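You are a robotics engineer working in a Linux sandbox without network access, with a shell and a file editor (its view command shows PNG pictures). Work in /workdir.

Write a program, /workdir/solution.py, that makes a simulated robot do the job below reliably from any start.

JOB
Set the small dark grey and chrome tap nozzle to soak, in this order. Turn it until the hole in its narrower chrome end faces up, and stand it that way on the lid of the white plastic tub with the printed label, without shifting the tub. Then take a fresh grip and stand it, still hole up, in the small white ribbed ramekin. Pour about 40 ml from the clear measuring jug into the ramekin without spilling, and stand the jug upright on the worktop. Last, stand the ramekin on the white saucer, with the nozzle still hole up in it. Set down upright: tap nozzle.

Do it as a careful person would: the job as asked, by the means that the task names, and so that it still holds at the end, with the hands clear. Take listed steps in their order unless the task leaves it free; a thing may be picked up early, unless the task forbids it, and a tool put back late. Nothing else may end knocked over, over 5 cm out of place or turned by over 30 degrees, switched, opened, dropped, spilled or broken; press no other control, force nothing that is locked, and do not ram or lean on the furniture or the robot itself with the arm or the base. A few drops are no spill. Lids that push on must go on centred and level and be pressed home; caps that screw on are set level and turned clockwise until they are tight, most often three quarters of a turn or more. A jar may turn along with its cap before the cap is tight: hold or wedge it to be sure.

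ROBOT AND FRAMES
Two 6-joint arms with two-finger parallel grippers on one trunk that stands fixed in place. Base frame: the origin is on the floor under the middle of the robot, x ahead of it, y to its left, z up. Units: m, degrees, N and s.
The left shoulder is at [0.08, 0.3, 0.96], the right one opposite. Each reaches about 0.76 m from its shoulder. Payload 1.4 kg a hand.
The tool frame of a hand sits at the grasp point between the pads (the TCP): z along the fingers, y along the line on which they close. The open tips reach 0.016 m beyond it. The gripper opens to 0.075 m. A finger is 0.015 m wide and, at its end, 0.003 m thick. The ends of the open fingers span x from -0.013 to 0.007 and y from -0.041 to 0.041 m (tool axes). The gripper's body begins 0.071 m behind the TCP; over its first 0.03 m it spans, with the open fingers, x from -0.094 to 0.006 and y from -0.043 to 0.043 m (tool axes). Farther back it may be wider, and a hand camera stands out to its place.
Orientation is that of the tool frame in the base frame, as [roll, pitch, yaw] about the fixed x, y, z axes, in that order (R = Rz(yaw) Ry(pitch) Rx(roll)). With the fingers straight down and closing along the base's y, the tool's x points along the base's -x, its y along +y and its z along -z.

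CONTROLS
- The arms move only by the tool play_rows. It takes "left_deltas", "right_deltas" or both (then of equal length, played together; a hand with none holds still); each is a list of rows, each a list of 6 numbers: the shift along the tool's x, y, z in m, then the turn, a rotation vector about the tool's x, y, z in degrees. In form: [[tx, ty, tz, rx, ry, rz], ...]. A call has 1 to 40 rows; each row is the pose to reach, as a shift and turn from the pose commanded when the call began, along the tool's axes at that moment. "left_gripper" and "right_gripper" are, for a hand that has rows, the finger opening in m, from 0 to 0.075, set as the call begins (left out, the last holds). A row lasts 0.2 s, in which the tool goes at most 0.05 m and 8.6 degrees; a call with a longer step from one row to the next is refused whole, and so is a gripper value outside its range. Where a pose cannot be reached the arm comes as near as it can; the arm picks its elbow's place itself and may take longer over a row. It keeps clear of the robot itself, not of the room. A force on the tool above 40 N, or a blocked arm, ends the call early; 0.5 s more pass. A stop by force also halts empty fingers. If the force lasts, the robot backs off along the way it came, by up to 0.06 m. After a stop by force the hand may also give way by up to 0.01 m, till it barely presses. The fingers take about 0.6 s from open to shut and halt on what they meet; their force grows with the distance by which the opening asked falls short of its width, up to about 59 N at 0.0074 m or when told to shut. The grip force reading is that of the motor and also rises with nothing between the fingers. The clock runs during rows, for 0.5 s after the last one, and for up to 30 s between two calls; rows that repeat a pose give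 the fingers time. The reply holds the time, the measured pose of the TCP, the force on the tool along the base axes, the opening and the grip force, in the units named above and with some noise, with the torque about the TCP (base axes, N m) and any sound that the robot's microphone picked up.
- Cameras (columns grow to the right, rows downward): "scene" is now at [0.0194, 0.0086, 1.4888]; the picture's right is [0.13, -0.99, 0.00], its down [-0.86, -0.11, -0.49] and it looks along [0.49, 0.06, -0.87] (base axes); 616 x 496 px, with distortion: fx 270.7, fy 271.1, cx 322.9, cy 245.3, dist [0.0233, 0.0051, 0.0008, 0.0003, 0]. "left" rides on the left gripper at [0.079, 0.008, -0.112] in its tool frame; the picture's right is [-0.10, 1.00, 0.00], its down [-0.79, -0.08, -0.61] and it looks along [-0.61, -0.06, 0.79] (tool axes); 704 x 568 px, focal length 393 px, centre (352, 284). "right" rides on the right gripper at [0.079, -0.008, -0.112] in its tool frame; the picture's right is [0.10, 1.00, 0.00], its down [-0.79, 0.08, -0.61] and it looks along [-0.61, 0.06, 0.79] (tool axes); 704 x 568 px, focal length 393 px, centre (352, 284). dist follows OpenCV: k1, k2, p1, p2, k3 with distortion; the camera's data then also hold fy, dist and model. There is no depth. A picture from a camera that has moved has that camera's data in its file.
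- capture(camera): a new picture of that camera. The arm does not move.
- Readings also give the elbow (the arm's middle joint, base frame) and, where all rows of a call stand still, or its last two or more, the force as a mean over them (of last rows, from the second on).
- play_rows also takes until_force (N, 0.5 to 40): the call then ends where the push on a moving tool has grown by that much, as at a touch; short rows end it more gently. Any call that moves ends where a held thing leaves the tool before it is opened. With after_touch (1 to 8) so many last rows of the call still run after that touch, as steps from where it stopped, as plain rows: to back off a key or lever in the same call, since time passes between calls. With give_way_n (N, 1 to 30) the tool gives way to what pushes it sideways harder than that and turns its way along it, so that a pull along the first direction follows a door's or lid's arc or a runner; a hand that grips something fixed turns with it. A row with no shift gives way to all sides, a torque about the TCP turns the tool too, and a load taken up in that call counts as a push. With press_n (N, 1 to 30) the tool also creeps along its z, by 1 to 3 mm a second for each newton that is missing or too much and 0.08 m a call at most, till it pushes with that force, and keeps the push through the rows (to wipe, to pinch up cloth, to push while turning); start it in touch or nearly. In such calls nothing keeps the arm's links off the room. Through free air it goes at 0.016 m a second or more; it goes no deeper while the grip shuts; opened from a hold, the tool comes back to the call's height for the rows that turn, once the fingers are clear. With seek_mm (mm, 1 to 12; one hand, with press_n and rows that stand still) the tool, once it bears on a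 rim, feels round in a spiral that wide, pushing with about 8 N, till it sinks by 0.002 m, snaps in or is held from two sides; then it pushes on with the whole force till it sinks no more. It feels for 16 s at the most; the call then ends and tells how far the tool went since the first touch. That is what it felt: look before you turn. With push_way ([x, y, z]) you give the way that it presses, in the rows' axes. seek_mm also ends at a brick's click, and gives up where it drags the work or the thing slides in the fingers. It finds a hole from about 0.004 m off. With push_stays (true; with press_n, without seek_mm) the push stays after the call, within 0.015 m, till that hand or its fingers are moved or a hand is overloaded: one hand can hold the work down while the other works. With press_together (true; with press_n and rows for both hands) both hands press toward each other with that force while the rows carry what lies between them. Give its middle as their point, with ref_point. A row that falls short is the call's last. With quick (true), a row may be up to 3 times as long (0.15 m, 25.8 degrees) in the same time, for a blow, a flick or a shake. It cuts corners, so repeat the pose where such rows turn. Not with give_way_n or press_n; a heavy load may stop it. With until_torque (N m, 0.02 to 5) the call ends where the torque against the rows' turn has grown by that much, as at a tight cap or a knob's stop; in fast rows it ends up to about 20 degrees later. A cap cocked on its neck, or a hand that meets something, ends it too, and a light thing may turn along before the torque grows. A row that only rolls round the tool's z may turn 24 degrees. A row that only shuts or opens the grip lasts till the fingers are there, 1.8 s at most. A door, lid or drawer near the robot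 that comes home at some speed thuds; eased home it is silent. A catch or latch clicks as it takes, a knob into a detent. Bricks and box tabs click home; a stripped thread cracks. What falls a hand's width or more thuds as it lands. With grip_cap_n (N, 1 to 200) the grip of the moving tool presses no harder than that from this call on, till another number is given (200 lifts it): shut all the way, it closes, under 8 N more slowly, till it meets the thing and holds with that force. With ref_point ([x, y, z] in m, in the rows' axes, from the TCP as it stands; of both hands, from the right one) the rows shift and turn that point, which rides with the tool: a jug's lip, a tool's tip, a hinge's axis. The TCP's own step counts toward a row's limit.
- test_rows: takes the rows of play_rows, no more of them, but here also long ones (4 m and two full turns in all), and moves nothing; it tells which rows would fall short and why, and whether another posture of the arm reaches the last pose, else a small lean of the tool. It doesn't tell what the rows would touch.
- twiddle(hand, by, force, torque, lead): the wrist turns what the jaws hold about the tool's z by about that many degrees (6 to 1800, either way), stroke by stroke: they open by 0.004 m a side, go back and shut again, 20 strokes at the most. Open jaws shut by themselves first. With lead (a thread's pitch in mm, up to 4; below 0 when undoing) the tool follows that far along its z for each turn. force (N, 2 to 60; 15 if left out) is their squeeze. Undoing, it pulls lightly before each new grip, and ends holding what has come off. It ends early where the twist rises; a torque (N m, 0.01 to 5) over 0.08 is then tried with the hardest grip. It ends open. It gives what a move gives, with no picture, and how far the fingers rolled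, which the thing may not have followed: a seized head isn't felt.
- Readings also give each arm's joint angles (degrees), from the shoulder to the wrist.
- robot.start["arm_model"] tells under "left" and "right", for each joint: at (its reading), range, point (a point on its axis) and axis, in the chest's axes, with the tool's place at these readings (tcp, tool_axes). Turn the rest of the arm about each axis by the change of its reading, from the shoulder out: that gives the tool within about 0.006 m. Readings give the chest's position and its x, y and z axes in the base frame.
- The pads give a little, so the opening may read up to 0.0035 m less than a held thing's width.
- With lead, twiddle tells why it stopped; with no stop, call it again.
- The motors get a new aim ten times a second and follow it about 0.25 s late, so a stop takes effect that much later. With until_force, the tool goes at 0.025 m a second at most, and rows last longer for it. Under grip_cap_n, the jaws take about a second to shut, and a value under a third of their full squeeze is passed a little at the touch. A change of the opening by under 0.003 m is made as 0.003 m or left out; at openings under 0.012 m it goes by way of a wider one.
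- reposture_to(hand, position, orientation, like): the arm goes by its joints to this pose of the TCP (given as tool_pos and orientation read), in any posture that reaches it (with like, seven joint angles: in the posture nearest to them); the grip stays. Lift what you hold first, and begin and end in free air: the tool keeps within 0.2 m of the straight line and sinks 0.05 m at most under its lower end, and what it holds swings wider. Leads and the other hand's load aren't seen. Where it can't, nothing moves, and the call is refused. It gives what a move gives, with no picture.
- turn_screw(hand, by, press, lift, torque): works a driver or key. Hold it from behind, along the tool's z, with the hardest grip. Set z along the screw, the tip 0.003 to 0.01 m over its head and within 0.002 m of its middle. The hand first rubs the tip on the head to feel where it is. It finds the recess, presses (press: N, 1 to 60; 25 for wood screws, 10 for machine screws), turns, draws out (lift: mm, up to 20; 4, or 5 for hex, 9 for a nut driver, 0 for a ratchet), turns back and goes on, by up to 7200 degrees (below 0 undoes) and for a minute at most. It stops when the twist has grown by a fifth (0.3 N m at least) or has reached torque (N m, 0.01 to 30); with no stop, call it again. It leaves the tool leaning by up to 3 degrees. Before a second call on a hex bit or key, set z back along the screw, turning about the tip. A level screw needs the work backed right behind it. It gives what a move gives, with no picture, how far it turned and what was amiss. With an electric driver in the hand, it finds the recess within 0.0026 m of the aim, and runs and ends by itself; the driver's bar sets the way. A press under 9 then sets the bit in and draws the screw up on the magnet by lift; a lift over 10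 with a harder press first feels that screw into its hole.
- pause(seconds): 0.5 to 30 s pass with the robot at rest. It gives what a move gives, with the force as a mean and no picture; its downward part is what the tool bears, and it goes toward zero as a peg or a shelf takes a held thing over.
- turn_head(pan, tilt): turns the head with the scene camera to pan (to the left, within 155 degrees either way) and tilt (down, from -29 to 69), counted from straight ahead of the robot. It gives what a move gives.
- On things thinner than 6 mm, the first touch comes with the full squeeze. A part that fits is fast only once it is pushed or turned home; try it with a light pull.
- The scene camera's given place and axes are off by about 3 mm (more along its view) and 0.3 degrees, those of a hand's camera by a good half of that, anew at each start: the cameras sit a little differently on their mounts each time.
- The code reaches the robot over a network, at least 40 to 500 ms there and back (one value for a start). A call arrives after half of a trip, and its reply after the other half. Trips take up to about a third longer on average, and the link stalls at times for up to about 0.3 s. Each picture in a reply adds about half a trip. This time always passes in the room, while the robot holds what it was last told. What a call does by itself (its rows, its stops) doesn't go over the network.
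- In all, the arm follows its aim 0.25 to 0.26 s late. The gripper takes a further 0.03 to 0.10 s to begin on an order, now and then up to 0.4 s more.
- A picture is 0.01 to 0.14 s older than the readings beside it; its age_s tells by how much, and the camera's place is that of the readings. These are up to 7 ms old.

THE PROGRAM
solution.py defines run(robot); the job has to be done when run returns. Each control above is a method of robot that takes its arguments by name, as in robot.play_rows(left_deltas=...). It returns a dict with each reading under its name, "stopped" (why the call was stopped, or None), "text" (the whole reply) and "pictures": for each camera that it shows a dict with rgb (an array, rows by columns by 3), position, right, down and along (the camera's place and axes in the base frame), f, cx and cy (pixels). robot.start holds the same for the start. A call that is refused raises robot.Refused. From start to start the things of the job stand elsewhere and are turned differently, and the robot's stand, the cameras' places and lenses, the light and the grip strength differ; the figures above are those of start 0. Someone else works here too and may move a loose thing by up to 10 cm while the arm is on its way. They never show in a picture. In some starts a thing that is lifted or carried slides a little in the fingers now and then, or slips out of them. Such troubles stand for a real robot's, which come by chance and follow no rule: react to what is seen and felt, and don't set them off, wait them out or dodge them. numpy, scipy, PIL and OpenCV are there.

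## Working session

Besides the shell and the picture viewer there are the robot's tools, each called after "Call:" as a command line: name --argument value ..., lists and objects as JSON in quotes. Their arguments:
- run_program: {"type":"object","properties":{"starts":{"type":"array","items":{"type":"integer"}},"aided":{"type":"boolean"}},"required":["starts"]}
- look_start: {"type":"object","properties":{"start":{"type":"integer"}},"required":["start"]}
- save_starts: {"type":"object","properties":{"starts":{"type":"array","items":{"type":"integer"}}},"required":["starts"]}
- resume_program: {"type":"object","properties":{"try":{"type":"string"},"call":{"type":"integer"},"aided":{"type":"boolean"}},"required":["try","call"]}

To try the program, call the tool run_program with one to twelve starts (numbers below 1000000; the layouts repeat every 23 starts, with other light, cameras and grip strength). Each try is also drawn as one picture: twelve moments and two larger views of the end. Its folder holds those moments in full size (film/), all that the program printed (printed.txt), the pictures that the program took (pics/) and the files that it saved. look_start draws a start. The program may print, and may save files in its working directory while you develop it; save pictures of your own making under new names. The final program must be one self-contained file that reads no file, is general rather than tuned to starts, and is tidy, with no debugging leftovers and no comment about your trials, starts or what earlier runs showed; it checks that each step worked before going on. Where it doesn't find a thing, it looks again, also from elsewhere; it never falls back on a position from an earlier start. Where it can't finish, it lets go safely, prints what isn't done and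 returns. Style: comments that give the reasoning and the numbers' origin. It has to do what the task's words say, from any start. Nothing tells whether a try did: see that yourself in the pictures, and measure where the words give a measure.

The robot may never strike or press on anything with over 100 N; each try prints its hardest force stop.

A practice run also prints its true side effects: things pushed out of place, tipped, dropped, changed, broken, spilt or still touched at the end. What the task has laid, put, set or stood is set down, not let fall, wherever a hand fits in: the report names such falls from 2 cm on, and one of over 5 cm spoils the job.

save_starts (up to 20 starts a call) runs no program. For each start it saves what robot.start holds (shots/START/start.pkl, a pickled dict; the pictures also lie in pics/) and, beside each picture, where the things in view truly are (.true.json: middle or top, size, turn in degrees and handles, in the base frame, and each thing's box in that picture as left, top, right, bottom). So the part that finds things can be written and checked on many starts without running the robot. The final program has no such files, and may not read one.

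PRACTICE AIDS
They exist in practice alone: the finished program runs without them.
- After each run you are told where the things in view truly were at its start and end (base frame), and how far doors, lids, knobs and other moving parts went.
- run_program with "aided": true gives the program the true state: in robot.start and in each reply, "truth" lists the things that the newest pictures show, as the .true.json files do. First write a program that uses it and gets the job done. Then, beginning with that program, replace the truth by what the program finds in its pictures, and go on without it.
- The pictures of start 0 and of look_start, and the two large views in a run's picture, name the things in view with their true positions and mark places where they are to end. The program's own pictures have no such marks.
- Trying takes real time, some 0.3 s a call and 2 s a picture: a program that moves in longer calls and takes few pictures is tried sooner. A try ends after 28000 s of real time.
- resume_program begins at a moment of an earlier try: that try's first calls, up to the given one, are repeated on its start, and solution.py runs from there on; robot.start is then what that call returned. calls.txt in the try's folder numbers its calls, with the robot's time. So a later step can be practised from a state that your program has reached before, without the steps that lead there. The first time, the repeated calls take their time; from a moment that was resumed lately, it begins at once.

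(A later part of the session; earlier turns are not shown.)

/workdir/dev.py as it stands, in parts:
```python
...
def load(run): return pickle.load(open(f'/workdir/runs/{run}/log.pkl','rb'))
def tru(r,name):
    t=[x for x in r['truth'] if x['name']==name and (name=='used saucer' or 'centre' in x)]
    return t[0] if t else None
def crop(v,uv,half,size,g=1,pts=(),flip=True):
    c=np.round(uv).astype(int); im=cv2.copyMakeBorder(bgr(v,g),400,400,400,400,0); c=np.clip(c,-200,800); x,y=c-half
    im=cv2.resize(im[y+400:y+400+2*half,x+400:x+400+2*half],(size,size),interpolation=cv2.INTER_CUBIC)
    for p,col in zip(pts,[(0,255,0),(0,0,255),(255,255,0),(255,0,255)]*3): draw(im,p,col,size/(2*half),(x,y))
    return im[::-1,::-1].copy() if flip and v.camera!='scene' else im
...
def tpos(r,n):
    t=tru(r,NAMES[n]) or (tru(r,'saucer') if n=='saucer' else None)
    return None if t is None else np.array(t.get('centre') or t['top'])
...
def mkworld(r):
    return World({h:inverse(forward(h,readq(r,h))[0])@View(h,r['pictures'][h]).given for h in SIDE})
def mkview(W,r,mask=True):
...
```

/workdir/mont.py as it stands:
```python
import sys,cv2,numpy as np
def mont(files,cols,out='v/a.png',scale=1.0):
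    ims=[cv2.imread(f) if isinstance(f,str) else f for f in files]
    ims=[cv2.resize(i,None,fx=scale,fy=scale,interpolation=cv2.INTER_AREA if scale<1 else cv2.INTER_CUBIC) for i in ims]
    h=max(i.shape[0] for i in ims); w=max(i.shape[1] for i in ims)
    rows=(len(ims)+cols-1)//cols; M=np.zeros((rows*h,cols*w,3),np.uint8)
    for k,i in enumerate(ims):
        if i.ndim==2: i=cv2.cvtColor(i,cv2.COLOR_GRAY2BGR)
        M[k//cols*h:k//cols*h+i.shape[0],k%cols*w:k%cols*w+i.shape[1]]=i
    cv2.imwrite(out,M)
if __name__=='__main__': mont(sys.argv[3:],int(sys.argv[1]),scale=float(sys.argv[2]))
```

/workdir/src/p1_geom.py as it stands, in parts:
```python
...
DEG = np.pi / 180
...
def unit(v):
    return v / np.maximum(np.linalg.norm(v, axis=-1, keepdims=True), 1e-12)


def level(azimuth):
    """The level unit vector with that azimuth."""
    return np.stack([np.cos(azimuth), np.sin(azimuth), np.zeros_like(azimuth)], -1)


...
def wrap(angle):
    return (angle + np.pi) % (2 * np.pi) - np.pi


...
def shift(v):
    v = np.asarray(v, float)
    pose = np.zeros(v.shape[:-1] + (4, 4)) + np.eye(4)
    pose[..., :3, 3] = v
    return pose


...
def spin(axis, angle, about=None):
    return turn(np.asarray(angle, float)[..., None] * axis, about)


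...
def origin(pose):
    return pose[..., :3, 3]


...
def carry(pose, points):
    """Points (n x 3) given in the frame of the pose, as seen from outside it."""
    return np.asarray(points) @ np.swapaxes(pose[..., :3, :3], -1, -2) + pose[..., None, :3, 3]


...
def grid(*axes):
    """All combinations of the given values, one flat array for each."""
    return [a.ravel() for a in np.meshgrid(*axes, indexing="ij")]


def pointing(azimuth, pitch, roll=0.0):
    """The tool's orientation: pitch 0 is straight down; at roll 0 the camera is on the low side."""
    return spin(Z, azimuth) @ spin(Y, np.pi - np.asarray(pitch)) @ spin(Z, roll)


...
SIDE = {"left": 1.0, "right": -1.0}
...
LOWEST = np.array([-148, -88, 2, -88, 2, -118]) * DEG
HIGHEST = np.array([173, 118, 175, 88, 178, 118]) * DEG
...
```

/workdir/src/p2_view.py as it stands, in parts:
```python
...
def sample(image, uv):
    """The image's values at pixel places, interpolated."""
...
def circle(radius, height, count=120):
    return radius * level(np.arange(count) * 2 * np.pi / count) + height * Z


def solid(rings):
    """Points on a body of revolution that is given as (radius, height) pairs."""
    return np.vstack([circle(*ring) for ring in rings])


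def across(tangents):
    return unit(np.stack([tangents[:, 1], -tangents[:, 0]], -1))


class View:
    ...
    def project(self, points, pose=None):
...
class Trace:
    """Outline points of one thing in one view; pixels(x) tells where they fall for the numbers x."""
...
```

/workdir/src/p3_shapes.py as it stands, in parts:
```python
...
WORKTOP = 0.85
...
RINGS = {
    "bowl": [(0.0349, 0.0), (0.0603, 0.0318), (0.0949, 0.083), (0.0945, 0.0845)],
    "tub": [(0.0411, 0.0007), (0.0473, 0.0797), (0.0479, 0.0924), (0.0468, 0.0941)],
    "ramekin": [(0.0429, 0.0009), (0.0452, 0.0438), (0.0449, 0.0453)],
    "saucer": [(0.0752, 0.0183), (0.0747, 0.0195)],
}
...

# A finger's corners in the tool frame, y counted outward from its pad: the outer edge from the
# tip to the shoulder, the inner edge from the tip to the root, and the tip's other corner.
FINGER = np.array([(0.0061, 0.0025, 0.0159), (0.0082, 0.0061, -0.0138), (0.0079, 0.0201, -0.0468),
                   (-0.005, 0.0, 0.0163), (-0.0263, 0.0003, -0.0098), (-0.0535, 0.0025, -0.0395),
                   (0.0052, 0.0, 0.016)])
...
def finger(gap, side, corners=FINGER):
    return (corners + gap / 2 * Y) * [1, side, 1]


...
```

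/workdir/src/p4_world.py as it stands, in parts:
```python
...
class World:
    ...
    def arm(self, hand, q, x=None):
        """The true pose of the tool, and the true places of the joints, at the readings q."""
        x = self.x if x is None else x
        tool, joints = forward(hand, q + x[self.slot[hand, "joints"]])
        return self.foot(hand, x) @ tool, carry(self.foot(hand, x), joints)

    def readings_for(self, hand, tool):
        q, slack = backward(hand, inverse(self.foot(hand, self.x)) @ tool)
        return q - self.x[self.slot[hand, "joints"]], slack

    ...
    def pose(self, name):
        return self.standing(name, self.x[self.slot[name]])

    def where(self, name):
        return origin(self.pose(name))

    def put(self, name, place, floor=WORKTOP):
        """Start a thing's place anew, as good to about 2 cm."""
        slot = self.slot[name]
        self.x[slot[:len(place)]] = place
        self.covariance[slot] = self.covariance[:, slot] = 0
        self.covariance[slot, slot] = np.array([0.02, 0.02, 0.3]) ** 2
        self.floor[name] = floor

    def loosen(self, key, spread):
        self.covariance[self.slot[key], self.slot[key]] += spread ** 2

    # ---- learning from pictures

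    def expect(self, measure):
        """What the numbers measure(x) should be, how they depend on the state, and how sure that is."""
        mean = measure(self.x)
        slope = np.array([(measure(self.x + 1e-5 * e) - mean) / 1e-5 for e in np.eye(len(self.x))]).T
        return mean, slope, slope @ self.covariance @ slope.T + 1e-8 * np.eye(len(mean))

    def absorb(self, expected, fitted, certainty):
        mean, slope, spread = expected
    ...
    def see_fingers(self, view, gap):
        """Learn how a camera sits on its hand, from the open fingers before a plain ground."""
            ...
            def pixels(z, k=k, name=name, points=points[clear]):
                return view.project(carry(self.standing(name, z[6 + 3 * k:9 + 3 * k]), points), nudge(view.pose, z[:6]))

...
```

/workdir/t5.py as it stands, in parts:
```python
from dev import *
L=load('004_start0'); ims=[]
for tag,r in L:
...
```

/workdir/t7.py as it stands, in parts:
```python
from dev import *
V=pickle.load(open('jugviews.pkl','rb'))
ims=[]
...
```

View /workdir/v/a.png

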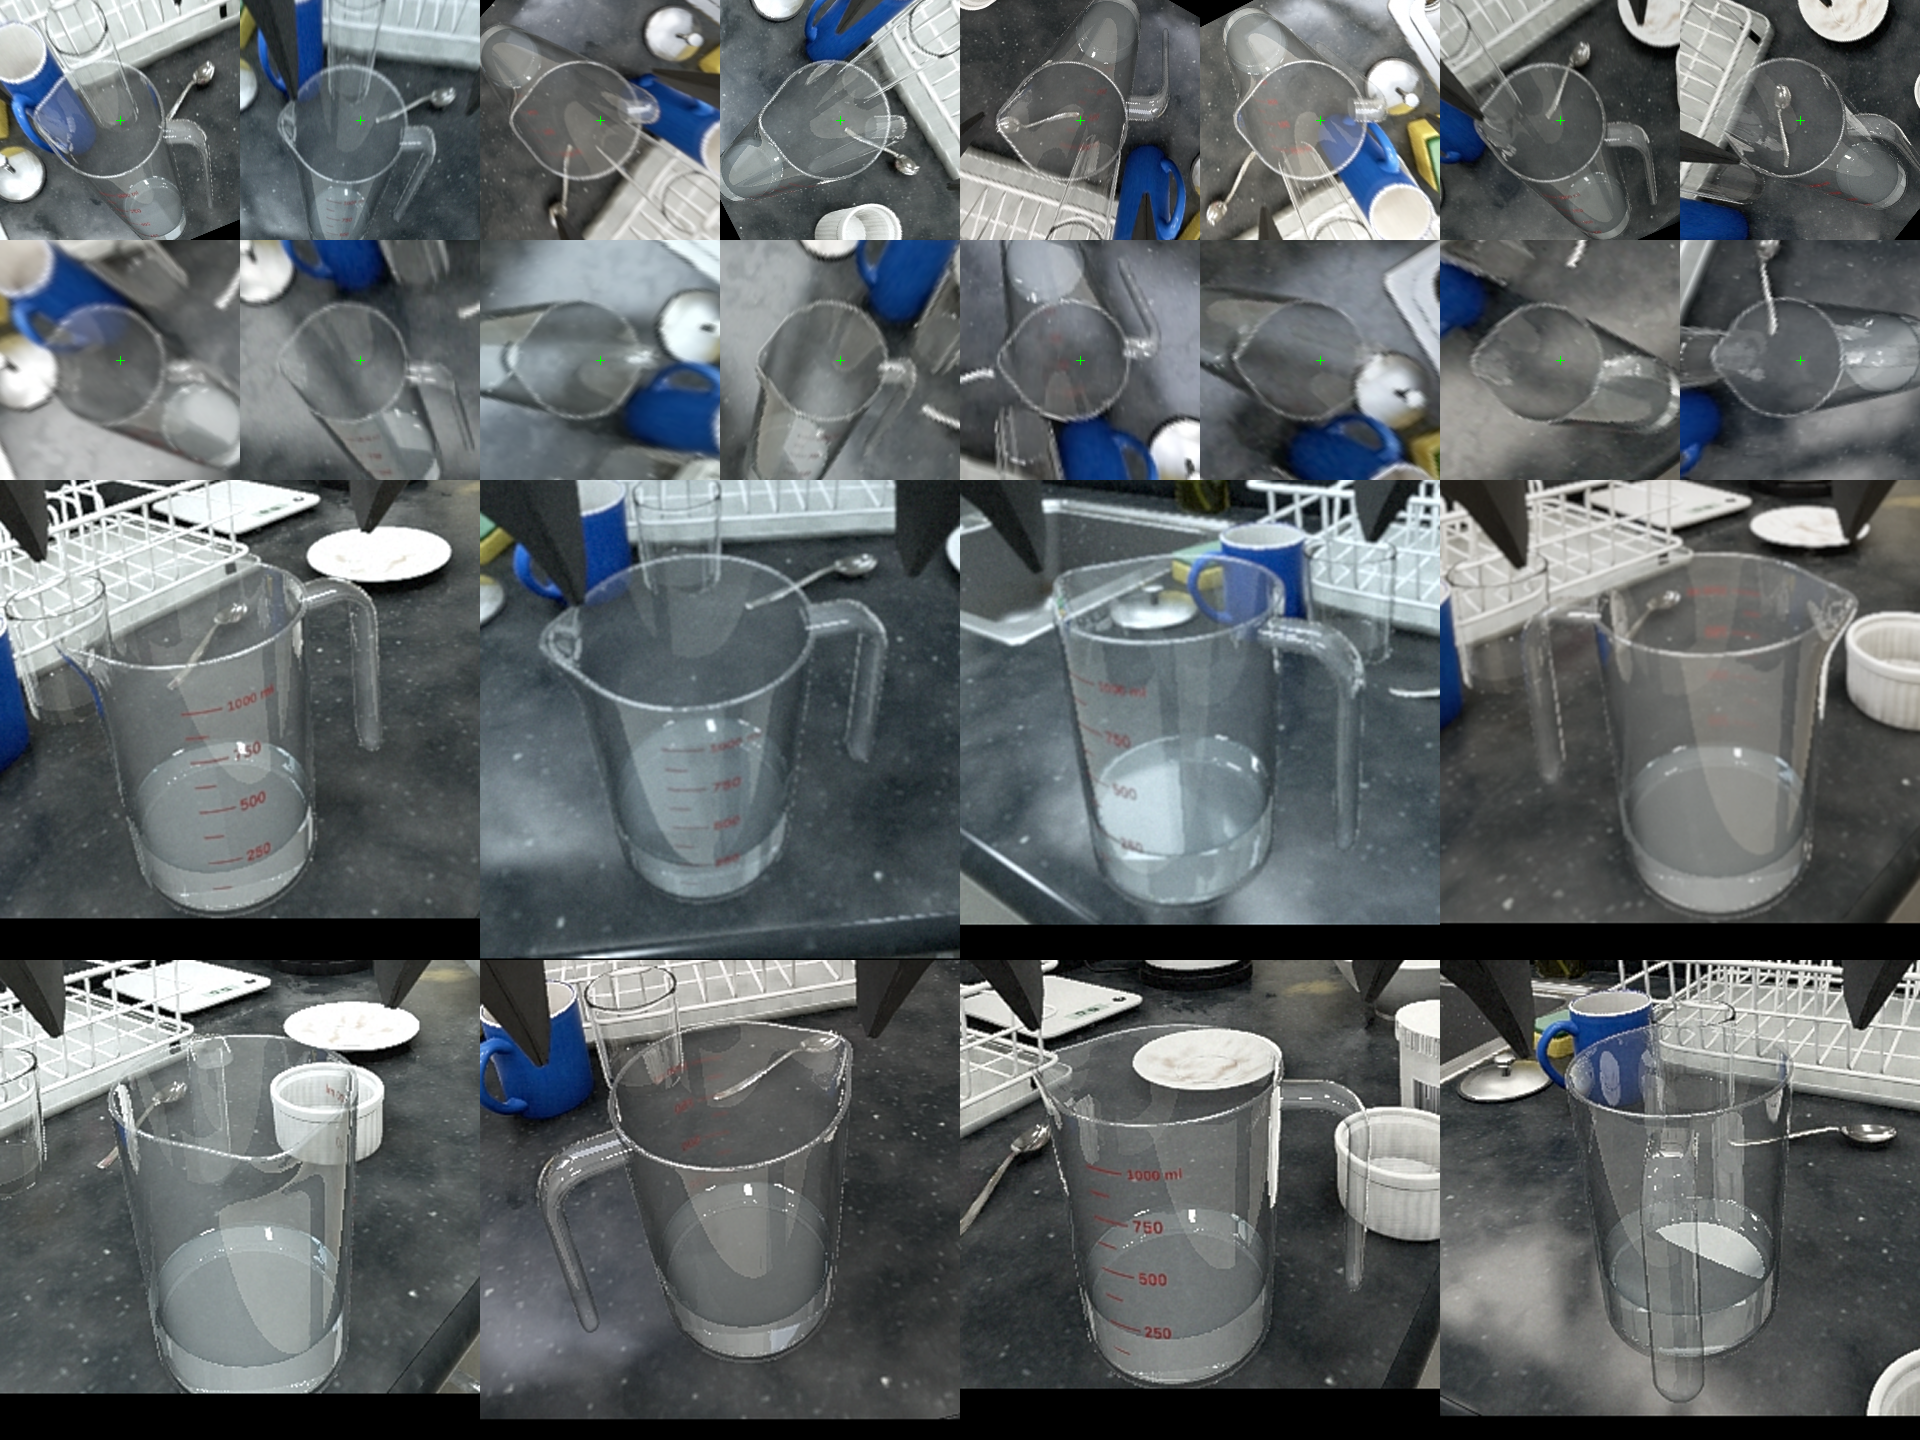

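```bash
cd /workdir && cat > t8.py <<'EOF'
from dev import *
V=[a for a in pickle.load(open('jugviews.pkl','rb')) if a[1]!='scene']
sts=sorted({a[0] for a in V}); K=np.array([0,5,10,16,24,32,42,55,70,180])*DEG; phi=np.arange(-180,180,3)*DEG
def rim(x):
    r=np.interp(abs(phi),K,np.r_[x[:8],0,0])+x[8]; z=x[9]+np.interp(abs(phi),[0,16*DEG,40*DEG],[x[10],x[11],0])
    return level(phi+np.pi)*r[:,None]+z[:,None]*Z
def traces(x):
    out=[]
    for st,tag,v,t in V:
        k=12+3*sts.index(st)
        def px(x,v=v,t=t,k=k): return v.project(carry(shift([*t['centre'][:2],.85])@spin(Z,t['yaw']*DEG+x[k+2])@shift([x[k],x[k+1],0]),rim(x)))
        uv=px(x); out.append(Trace(f'{st}{tag}',v,px,across(np.roll(uv,-1,0)-np.roll(uv,1,0)),'line',6))
    return out
x=np.r_[.012,.011,.009,.007,.004,.002,.001,0,.058,.144,0,0,[-.016,0,0]*len(sts)]; sd=np.r_[[.004]*8,.003,.003,.003,.003,[.005,.005,.02]*len(sts)]
x,c,sup=fit(traces,x,np.diag(sd**2),[10,7,5,4,3,3,2]); print(sup); print(x[:12]); print(x[12:].reshape(-1,3).T)
ims=[]
for (st,tag,v,t),tr in zip(V,traces(x)):
    if (st,tag) in((0,'jugA'),(1,'jugB'),(1,'jugC'),(4,'jugA'),(6,'jugB'),(2,'jugA'),(10,'jugA'),(10,'jugC')):
        k=12+3*sts.index(st); P=shift([*t['centre'][:2],.85])@spin(Z,t['yaw']*DEG+x[k+2])@shift([x[k],x[k+1],0])
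        H=np.array([[r,y,z] for y in(-.01,.01) for r,z in [(.058,.138),(.07,.138),(.085,.138),(.098,.125)]+[(.098,z) for z in np.arange(.03,.125,.01)]])
        c=v.project(np.array([t['centre']]))[0]; ims.append(crop(v,c,150,480,.8,[tr.pixels(x),v.project(carry(P,H)),v.project(carry(P,circle(.05,0.002,40)))]))
mont(ims,4)
EOF
python3 t8.py
```

```text
{'0jugA': (120, 76), '0jugB': (120, 103), '0jugC': (120, 53), '1jugA': (120, 52), '1jugB': (120, 106), '1jugC': (120, 92), '2jugA': (120, 94), '2jugB': (120, 116), '2jugC': (120, 84), '4jugA': (120, 75), '4jugB': (120, 112), '4jugC': (120, 90), '6jugA': (120, 77), '6jugB': (120, 90), '6jugC': (120, 84), '8jugB': (120, 119), '9jugB': (120, 113), '10jugA': (120, 78), '10jugB': (120, 86), '10jugC': (120, 63)}
[ 0.0118  0.0111  0.0085  0.005   0.0017  0.0005  0.0002 -0.      0.0584  0.144  -0.0001 -0.    ]
[[-0.0162 -0.0123 -0.0192 -0.01   -0.0116 -0.0145 -0.0145 -0.0151]
 [ 0.0017 -0.0039  0.0007  0.0003 -0.001   0.0008 -0.0026  0.0027]
 [ 0.0049 -0.0047  0.0079 -0.0004  0.0171  0.0018 -0.0033  0.0058]]
```

View /workdir/v/a.png

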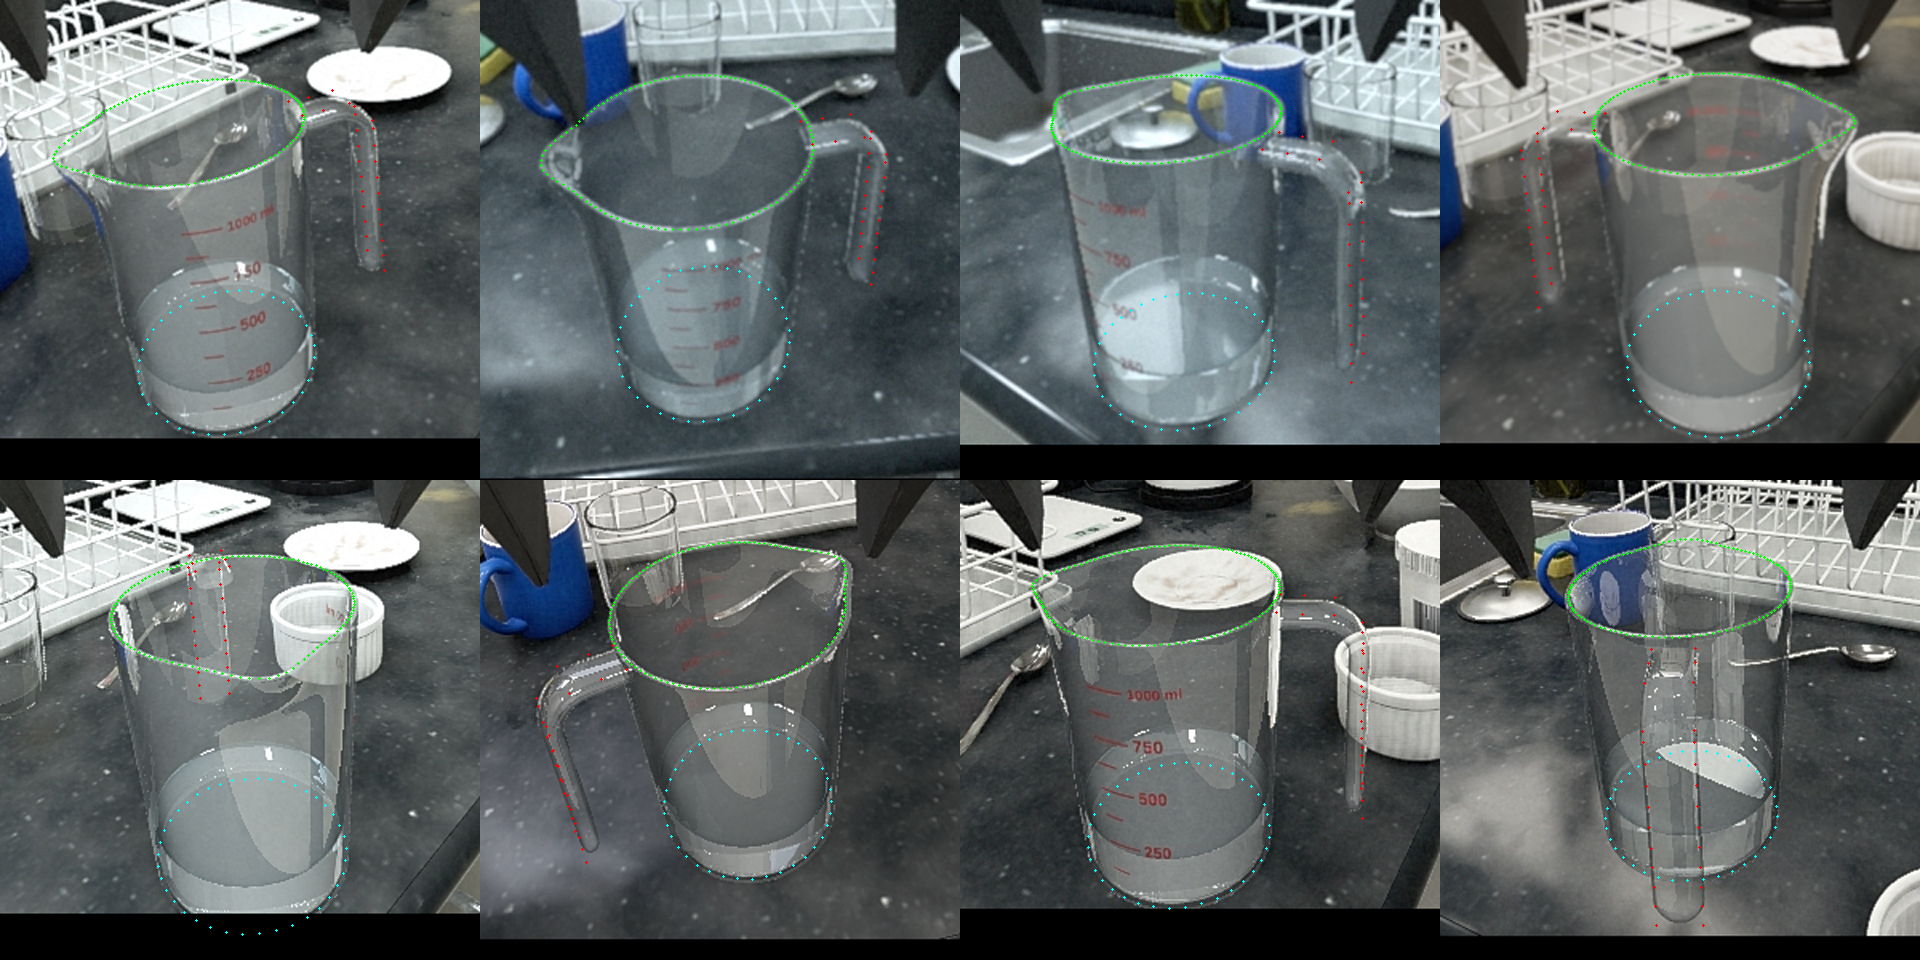

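```bash
cd /workdir && cat > t9.py <<'EOF'
from dev import *
out=[]
for run in ('005_start0','005_start1','005_start7','004_start0'):
    L=load(run); r0=L[0][1]
    if 'left' not in r0['pictures']: r0={**r0,'pictures':pickle.load(open(f"shots/{run.split('start')[1]}/start.pkl",'rb'))['pictures']}
    s0=pickle.load(open(f"shots/{run.split('start')[1]}/start.pkl",'rb')); W=mkworld(s0)
    T=json.load(open(glob.glob(f"shots/{run.split('start')[1]}/**/*scene.true.json",recursive=True)[0])); T={'truth':T if isinstance(T,list) else T.get('things',T)}
    for n in RINGS: W.put(n,tpos(T,n)[:2]); s=W.slot[n]; W.covariance[s,s]=1e-8
    for tag,r in L[1:]:
        if not r.get('pictures') or 'right' not in r['pictures'] or len(r['pictures'])>1: continue
        if tag=='park': v=mkview(W,r,False); W.see_fingers(v,v.gap); continue
        v=mkview(W,r); s=W.see(v); c=tpos(T,'nozzle'); uv=v.project(c[None])
        if s.get('bowl',0)>.6 and sample(v.free,uv)[0] and unit(origin(v.pose)-c)[2]>.6: out.append((run,v,c)); print(run,tag,np.linalg.norm(origin(v.pose)-c).round(2),s)
pickle.dump(out,open('nozviews.pkl','wb'))
mont([crop(v,v.project(c[None])[0],int(393*.045/np.linalg.norm(origin(v.pose)-c)),450,.8) for _,v,c in out],4)
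EOF
python3 t9.py
```

```text
005_start1 view 0.43 {'bowl': 0.9629629629629629, 'tub': 0.9615384615384616, 'ramekin': 1.0, 'saucer': 1.0}
005_start7 view 0.41 {'bowl': 1.0, 'tub': 1.0, 'ramekin': 1.0, 'saucer': 1.0}
005_start7 view 0.51 {'bowl': 0.9210526315789473, 'tub': 0.9506172839506173, 'ramekin': 0.8723404255319149, 'saucer': 1.0}
004_start0 noz1 0.31 {'bowl': 0.9156626506024096, 'tub': 0.6417910447761194, 'saucer': 1.0}
004_start0 noz2 0.19 {'bowl': 1.0, 'saucer': 1.0}
004_start0 noz1 0.3 {'bowl': 0.9640718562874252, 'tub': 0.5737704918032787, 'saucer': 1.0}
```

View /workdir/v/a.png

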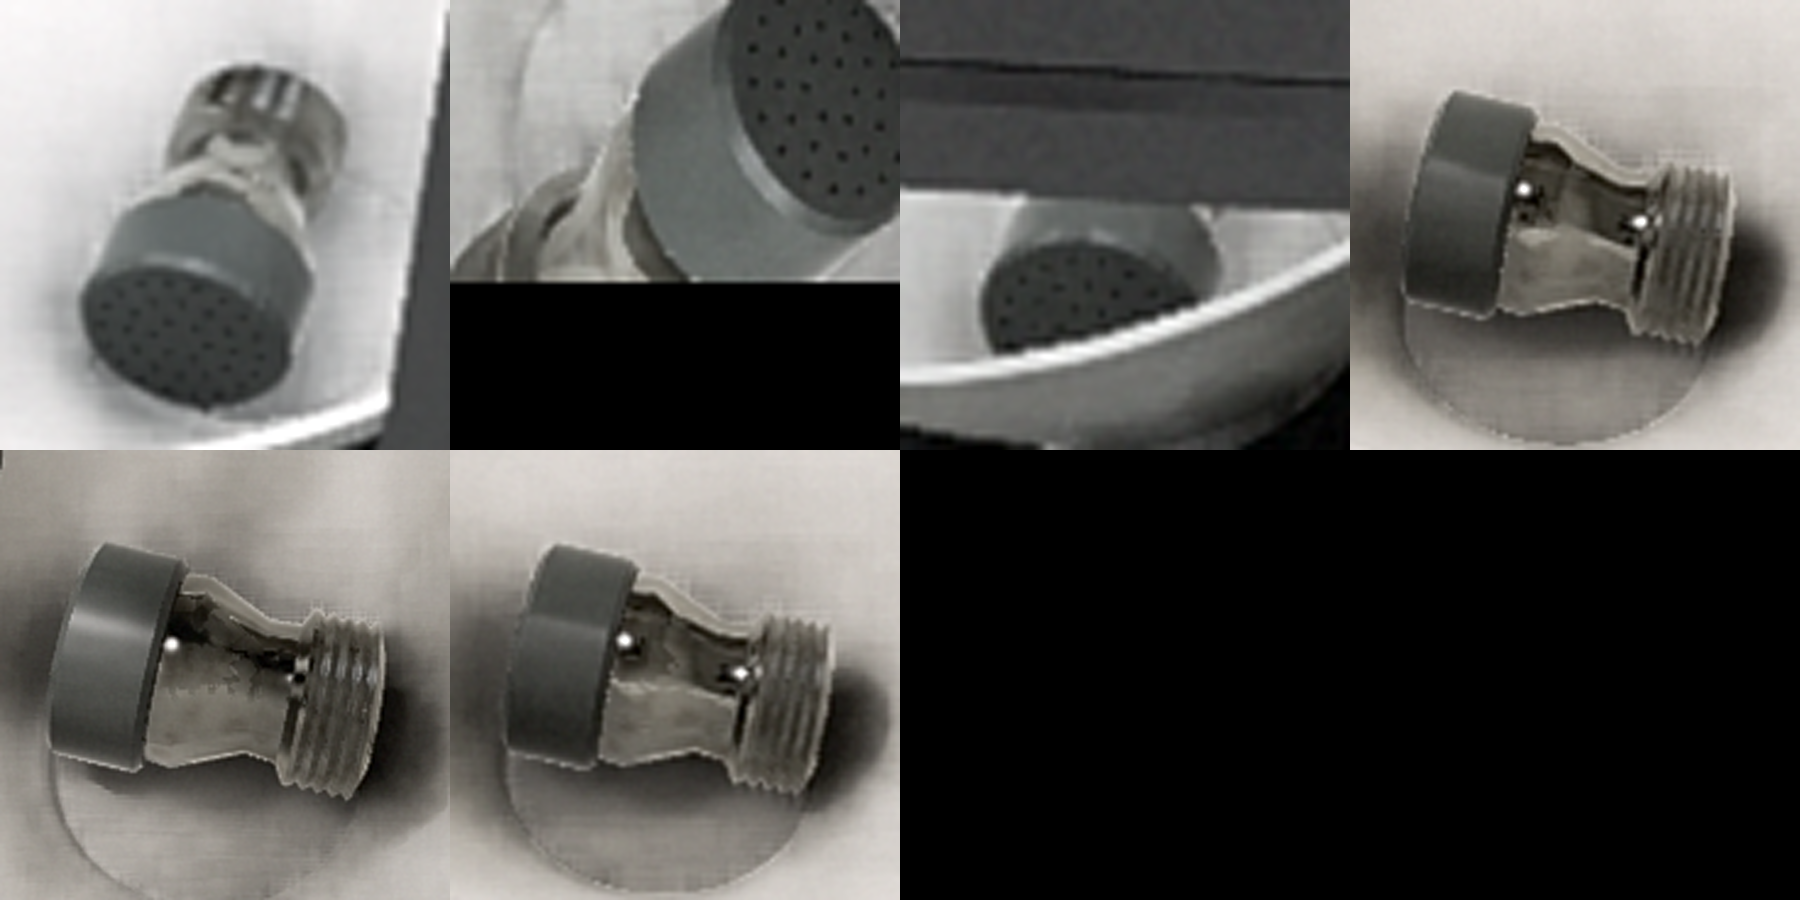

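```bash
cd /workdir && python3 - <<'EOF'
s=open('src/p3_shapes.py').read()
s=s.replace('''# A finger's corners''','''# The jug's frame has x toward the handle. Its rim is a circle that bulges out into the spout.
JUG_HEIGHT, JUG_RADIUS, JUG_FOOT, SPOUT, SPOUT_WIDTH = 0.144, 0.0584, 0.049, 0.0118, 17.3 * DEG
AROUND = np.arange(-180, 180, 3) * DEG
JUG_RIM = (level(AROUND + np.pi) * (JUG_RADIUS + SPOUT * np.exp(-(AROUND / SPOUT_WIDTH) ** 2))[:, None]
           + JUG_HEIGHT * Z)
LIP = np.array([-JUG_RADIUS - SPOUT, 0.0, JUG_HEIGHT])
HANDLE = np.array([(0.07, 0, 0.134), (0.085, 0, 0.132)] + [(0.094, 0, z) for z in np.arange(0.04, 0.125, 0.016)])

# The nozzle's frame has z from the middle of the grey spray face to the hole. Its convex parts are
# the grey band, the chrome cone and neck, and the thread.
NOZZLE_RINGS = [[(0.019, 0.0), (0.0203, 0.0015), (0.0203, 0.016), (0.0195, 0.017)],
                [(0.0188, 0.017), (0.0188, 0.021), (0.013, 0.036)],
                [(0.013, 0.036), (0.013, 0.041)],
                [(0.015, 0.041), (0.0165, 0.043), (0.0165, 0.057), (0.0155, 0.058)]]
NOZZLE_PARTS = [solid(rings) for rings in NOZZLE_RINGS]
NOZZLE_LENGTH, BAND_RADIUS, THREAD_RADIUS = 0.058, 0.0203, 0.0165
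RAMEKIN_FLOOR, RAMEKIN_INSIDE = 0.008, 0.038

# A finger's corners''')
s+='''# ---- for keeping clear: things are what lies under a profile, the robot and its load are balls

def distance_table(profile):
    """Signed distance from a round thing, by millimetres of height (rows) and of radius (columns)."""
    inside = np.zeros((400, 400), np.uint8)
    corners = [(0, 0)] + profile + [(profile[-1][0], 0)]
    cv2.fillPoly(inside, [np.round(np.array(corners) * 1000).astype(np.int32)], 1)
    outward, inward = (cv2.distanceTransform(m, cv2.DIST_L2, cv2.DIST_MASK_PRECISE) for m in (1 - inside, inside))
    return (outward - inward) / 1000


DISTANCES = {name: distance_table(profile) for name, profile in {
    "bowl": [(0, 0.007), (0.029, 0.007), (0.056, 0.033), (0.091, 0.085), (0.095, 0.085)],
    "tub": [(0, 0.095), (0.048, 0.095)],
    "ramekin": [(0, RAMEKIN_FLOOR), (0.036, RAMEKIN_FLOOR), (0.04, 0.046), (0.045, 0.046)],
    "saucer": [(0, 0.006), (0.04, 0.007), (0.075, 0.02)],
    "jug": [(0, 0.04), (0.05, 0.04), (0.057, 0.145), (0.06, 0.145)],
    "handle": [(0, 0.14), (0.013, 0.14)],
    "nozzle": [(0, NOZZLE_LENGTH), (0.017, NOZZLE_LENGTH), (0.017, 0.025), (0.02, 0.02)],
}.items()}


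def balls(centres, radius):
    centres = np.reshape(centres, (-1, 3))
    return np.column_stack([centres, np.full(len(centres), radius)])


def hand_balls(gap):
    """A hand as balls (x, y, z, radius) in the tool frame: fingers, palm, motor, camera and its stalk."""
    z = np.linspace(0.016, -0.064, 11)
    thickness = np.interp(-z, -FINGER[:3, 2], FINGER[:3, 1])
    inner = np.interp(-z, [-0.016, 0.04, 0.071], [-0.007, -0.054, -0.075])
    outer = np.full(len(z), 0.007)
    sections = [(outer, 0 * z), (outer, thickness), (inner, 0 * z), ((inner + outer) / 2, thickness / 2)]
    skin = np.vstack([np.column_stack([x, y, z]) for x, y in sections])
    return np.vstack([balls([finger(gap, side, skin) for side in (-1, 1)], 0.0),
                      balls(np.stack(grid([-0.074, -0.044, -0.014], [-0.042, 0, 0.042], [-0.087]), -1), 0.021),
                      balls([(-0.044, 0, -0.125)], 0.036),
                      balls([(0.085, -0.008, -0.118), (0.085, 0.008, -0.118)], 0.024),
                      balls([(0.015, 0, -0.13), (0.05, 0, -0.128)], 0.014)])


def arm_balls(joints):
    """The forearm and the wrist as balls, from the places of their joints."""
    elbow, forearm_end, wrist = np.moveaxis(joints, -2, 0)
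    centres = [elbow + part * (forearm_end - elbow) for part in (0, 0.25, 0.5, 0.75, 1)] + [wrist]
    return np.stack(centres, -2), np.full(6, 0.042)


LOADS = {
    "nozzle": np.vstack([balls(circle(0.017, 0.003, 8), 0.003), balls([(0, 0, 0.042)], 0.016)]),
    "ramekin": balls([circle(0.04, z, 16) for z in (0.005, 0.04)], 0.005),
    "jug": np.vstack([balls([circle(np.interp(z, [0, JUG_HEIGHT], [JUG_FOOT, JUG_RADIUS]) - 0.003, z, 16)
                             for z in np.linspace(0.003, JUG_HEIGHT - 0.003, 6)], 0.003),
                      balls(LIP, 0.001), balls(HANDLE, 0.01)]),
}


'''
open('src/p3_shapes.py','w').write(s)
s=open('src/p4_world.py').read()
s=s.replace('''    # ---- learning from pictures
''','''    # ---- keeping clear

    def room(self, centres, radii, ignore=()):
        """The least distance of balls (the last stack axis) from the worktop and the things on it."""
        obstacles = [(name, self.where(name)) for name in self.floor if name not in ignore]
        if "jug" in dict(obstacles):
            obstacles += [("handle", p) for p in carry(self.pose("jug"), [-0.058 * X, 0.07 * X, 0.088 * X])]
        distance = centres[..., 2] - WORKTOP + ("worktop" in ignore)
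        for name, foot in obstacles:
            offset = centres - foot
            row, column = (np.clip(np.round(v * 1000), 0, 399).astype(int)
                           for v in (offset[..., 2], np.hypot(offset[..., 0], offset[..., 1])))
            distance = np.minimum(distance, DISTANCES[name][row, column])
        return (distance - radii).min(-1)

    def ease(self, hand, tool):
        """How far poses stay within the arm's limits, in radians; a centimetre of reach counts as 10 degrees."""
        q, slack = self.readings_for(hand, tool)
        return np.minimum(np.minimum(q - LOWEST, HIGHEST - q).min(-1), slack * 1000 * DEG)

    def clearance(self, hand, tool, gap, ignore=()):
        parts = hand_balls(gap)
        joints = self.arm(hand, self.readings_for(hand, tool)[0])[1]
        return np.minimum(self.room(carry(tool, parts[:, :3]), parts[:, 3], ignore), self.room(*arm_balls(joints)))

    # ---- learning from pictures
''')
open('src/p4_world.py','w').write(s)
EOF
cat >> dev.py <<'EOF'
def shot(st): return pickle.load(open(f'/workdir/shots/{st}/start.pkl','rb'))
def shot_truth(st):
    T=json.load(open(glob.glob(f"/workdir/shots/{st}/**/*scene.true.json",recursive=True)[0])); return {'truth':T if isinstance(T,list) else T.get('things',T)}
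def true_world(st):
    W=mkworld(shot(st)); T=shot_truth(st)
    for n in RINGS:
        p=tpos(T,n)
        if p is None: p=tpos(T,'nozzle')-[.005,-.002,0]
        W.put(n,p[:2])
    j=tru(T,'measuring jug'); yaw=j['yaw']*DEG; W.put('jug',np.r_[(np.array(j['centre'])-.0145*level(np.array(yaw)))[:2],yaw]); return W
EOF
cat > t10.py <<'EOF'
from dev import *
# feasibility of jug grips
def grips():
    out=[];par=[]
    for th in np.r_[np.arange(30,151,15),-np.arange(30,151,15)]*DEG:
        for lean in np.arange(-60,61,15)*DEG:
            for flip in (0,np.pi):
                G=spin(Z,th)@shift([JUG_RADIUS,0,JUG_HEIGHT])@spin(Y,3.7*DEG)@shift([0,0,-.018])@pointing(np.pi/2,lean,flip)
                out.append(G);par.append(('rim',round(th/DEG),round(lean/DEG),int(flip>0)))
    for az in (90,-90,180):
        for pit in (30,45,60,75,90):
            for flip in (0,np.pi):
                out.append(shift([.094,0,.1])@pointing(az*DEG,pit*DEG,flip));par.append(('han',az,pit,int(flip>0)))
    return np.array(out),par
G,par=grips()
def pour(W,chi,tilt):
    lip=W.where('ramekin')+np.array([0,0,.085])-.022*level(chi)
    P=shift(lip)@spin(Z,chi+np.pi)@spin(Y,-tilt)@shift(-LIP)
    low=(carry(P,LOADS['jug'][:,:3])[...,2]).min(-1); return shift(np.maximum(WORKTOP+.035-low,0)[...,None]*Z)@P
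for st in range(23):
    W=true_world(st); J=W.pose('jug'); W.put('nozzle' if 0 else 'jug',W.x[W.slot['jug']]); res=[]
    for hand in SIDE:
        e=np.minimum(W.ease(hand,J@G),W.ease(hand,shift(.05*Z)@J@G)); c=W.clearance(hand,J@G,.03,('jug',))
        ok=np.where((e>5*DEG)&(c>.01))[0]
        if not len(ok): continue
        chi=np.arange(0,360,15)*DEG; tl=np.array([0,20,40,60,75,90])*DEG
        P=pour(W,chi[:,None]+0*tl,tl+0*chi[:,None]); rj=W.room(carry(P,LOADS['jug'][:,:3]),LOADS['jug'][:,3],('jug','ramekin')).min(-1)
        T=P[None]@G[ok][:,None,None]; e2=W.ease(hand,T).min(-1); c2=W.clearance(hand,T,.003,('jug',)).min(-1)
        sc=np.minimum(np.minimum(e2,e[ok,None])/DEG,np.minimum(c2,rj[None])*1000)
        for i in range(len(ok)):
            k=sc[i].argmax()
            if sc[i,k]>5: res.append((round(sc[i,k]),hand[0],par[ok[i]],round(wrap(chi[k])/DEG)))
    res.sort(reverse=True); print(st,round(W.x[W.slot['jug']][2]/DEG),len(res),[r for r in res if r[2][0]=='rim'][:2],[r for r in res if r[2][0]=='han'][:2])
EOF
time python3 t10.py
```

```text
0 -115 21 [(32, 'l', ('rim', 45, 60, 0), 45), (32, 'l', ('rim', 30, 60, 0), 45)] [(28, 'l', ('han', 90, 75, 0), 60), (28, 'l', ('han', 90, 60, 0), 60)]
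1 -83 11 [(24, 'l', ('rim', -135, -60, 1), 30), (24, 'l', ('rim', -150, -60, 1), 30)] [(28, 'l', ('han', 90, 75, 0), 30), (16, 'l', ('han', 90, 60, 0), 30)]
2 36 8 [(9, 'l', ('rim', 30, -30, 1), -150), (7, 'l', ('rim', 150, 30, 1), -150)] [(28, 'l', ('han', -90, 60, 0), -150), (23, 'l', ('han', -90, 45, 0), -135)]
3 19 1 [(8, 'l', ('rim', 30, -30, 1), -150)] []
4 -33 0 [] []
5 -100 3 [(13, 'l', ('rim', -150, -60, 1), 90), (6, 'l', ('rim', -135, -60, 1), 75)] [(11, 'l', ('han', 90, 75, 0), 90)]
6 107 17 [(32, 'l', ('rim', 150, 60, 0), -120), (32, 'l', ('rim', 135, 60, 0), -120)] [(28, 'l', ('han', -90, 60, 0), -150), (28, 'l', ('han', -90, 45, 0), -135)]
7 -25 1 [] [(24, 'r', ('han', 90, 75, 0), 165)]
8 58 16 [(29, 'l', ('rim', 150, 60, 0), -120), (21, 'l', ('rim', 150, 45, 0), -120)] [(28, 'l', ('han', -90, 75, 0), -120), (28, 'l', ('han', -90, 60, 0), -120)]
9 -126 7 [(15, 'l', ('rim', 30, 60, 0), 30), (15, 'l', ('rim', -135, -60, 1), 30)] [(15, 'l', ('han', 90, 60, 0), 30), (11, 'l', ('han', 90, 75, 0), 15)]
10 -157 9 [(18, 'l', ('rim', 120, 60, 1), -120), (11, 'l', ('rim', 105, 60, 0), -105)] [(11, 'l', ('han', 90, 75, 0), 15)]
11 -160 31 [(32, 'l', ('rim', 120, 60, 0), -105), (32, 'l', ('rim', 45, 60, 0), 45)] [(28, 'l', ('han', 90, 60, 0), 45), (26, 'l', ('han', 90, 45, 0), 60)]
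12 -68 12 [(31, 'l', ('rim', 30, 60, 0), 45), (19, 'l', ('rim', 30, 45, 0), 45)] [(28, 'l', ('han', 90, 75, 0), 45), (28, 'l', ('han', 90, 60, 0), 45)]
13 161 12 [(32, 'l', ('rim', 150, 60, 0), -105), (32, 'l', ('rim', 135, 60, 0), -105)] [(28, 'l', ('han', -90, 60, 0), -120), (25, 'l', ('han', -90, 45, 0), -120)]
14 -165 11 [(20, 'l', ('rim', 120, 60, 0), -120), (16, 'r', ('rim', -30, -60, 1), -45)] [(14, 'l', ('han', 90, 75, 0), 15), (11, 'l', ('han', 90, 60, 0), 30)]
15 166 18 [(32, 'l', ('rim', 135, 60, 0), -120), (32, 'l', ('rim', -30, -60, 1), -120)] [(28, 'r', ('han', -90, 75, 0), -75), (17, 'r', ('han', -90, 60, 0), -75)]
16 107 18 [(32, 'l', ('rim', 135, 60, 0), -105), (32, 'l', ('rim', 120, 60, 0), -105)] [(28, 'l', ('han', -90, 60, 0), -135), (28, 'l', ('han', -90, 45, 0), -120)]
17 -89 25 [(32, 'l', ('rim', 45, 60, 0), 45), (32, 'l', ('rim', 30, 60, 0), 45)] [(28, 'l', ('han', 90, 75, 0), 60), (28, 'l', ('han', 90, 60, 0), 45)]
18 124 20 [(32, 'l', ('rim', 150, 60, 0), -105), (32, 'l', ('rim', 135, 60, 0), -105)] [(28, 'l', ('han', -90, 60, 0), -135), (28, 'l', ('han', -90, 45, 0), -120)]
19 -60 5 [(7, 'l', ('rim', 30, 60, 0), 45)] [(28, 'l', ('han', 90, 75, 0), 30), (13, 'l', ('han', 90, 60, 0), 30)]
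20 -68 15 [(32, 'l', ('rim', -150, -60, 1), 45), (20, 'l', ('rim', -150, -45, 1), 60)] [(28, 'l', ('han', 90, 75, 0), 45), (28, 'l', ('han', 90, 60, 0), 45)]
21 85 18 [(32, 'l', ('rim', 150, 60, 0), -120), (32, 'l', ('rim', 135, 60, 0), -135)] [(28, 'l', ('han', -90, 60, 0), -150), (28, 'l', ('han', -90, 45, 0), -135)]
22 160 14 [(32, 'l', ('rim', 150, 60, 0), -105), (32, 'l', ('rim', 135, 60, 0), -120)] [(28, 'r', ('han', -90, 75, 0), -60), (17, 'l', ('han', -90, 45, 0), -120)]
real	0m13.266s
user	0m9.977s
sys	0m3.351s
```

```bash
cd /workdir && df -h . | tail -1; ls runs/006_start0/pics | head; head -12 runs/006_start0/calls.txt; python3 - <<'EOF'
from dev import *
L=load('006_start0')
r=[r for t,r in L if t=='cal'][0]; import os
for f in sorted(glob.glob('runs/006_start0/pics/*left.png')):
    print(f,np.abs(cv2.imread(f)[...,::-1].astype(int)-r['pictures']['left']['rgb']).mean())
print(L[1][1]['text']); print(r['text'])
EOF
```

```text
/dev/vda        252G  2.2G   80G   3% /
000_left.json
000_left.png
000_right.json
000_right.png
000_scene.json
000_scene.png
005_scene.json
005_scene.png
006_left.json
006_left.png
1 3.7 s play_rows
2 8.9 s play_rows
3 10.3 s turn_head
4 10.6 s capture
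5 11.1 s capture
6 11.6 s capture
7 14.0 s play_rows
8 14.3 s capture
9 14.8 s capture
10 16.9 s play_rows
11 17.2 s capture
12 17.7 s capture
runs/006_start0/pics/000_left.png 59.67789692701665
runs/006_start0/pics/006_left.png 62.9629306378041
runs/006_start0/pics/009_left.png 68.69189640685019
runs/006_start0/pics/013_left.png 75.76215472284464
runs/006_start0/pics/019_left.png 0.0
runs/006_start0/pics/022_left.png 53.58522727272727
runs/006_start0/pics/024_left.png 57.41773200757576
runs/006_start0/pics/027_left.png 63.21812646713615
time: 3.7
left_tool_pos: [0.2679, 0.3005, 1.099]
left_orientation: [179.2, 53.4, 179.2]
left_force: [-0.2, 0.6, -2.2]
left_ft_torque: [-0.01, -0.07, -0.06]
left_finger_gap: 0.075
left_gripper_force: 0.1
left_joint angles: [0.2, -46.5, 0.0, 117.7, 55.3, 90.4, -0.3]
left_elbow: [-0.1111, 0.301, 1.1419]
right_tool_pos: [0.2716, -0.2983, 1.1006]
right_orientation: [180.0, 55.1, -179.4]
right_force: [0.2, 1.1, -1.5]
right_ft_torque: [0.01, 0.01, -0.05]
right_finger_gap: 0.075
right_gripper_force: 0.0
right_joint angles: [0.3, -47.1, 0.0, 118.6, 53.4, 89.8, -0.2]
right_elbow: [-0.1131, -0.3009, 1.1399]
left joints allow a turn about the tool's z of: [130.0, -130.0]
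right joints allow a turn about the tool's z of: [130.0, -130.0]
chest position: [0.0001, 0.0, 0.96]
chest axes: [[1.0, 0.0, 0.0], [0.0, 1.0, 0.0], [0.0, 0.0, 1.0]]
head pan, tilt: [7.5, 60.7]
taken
```

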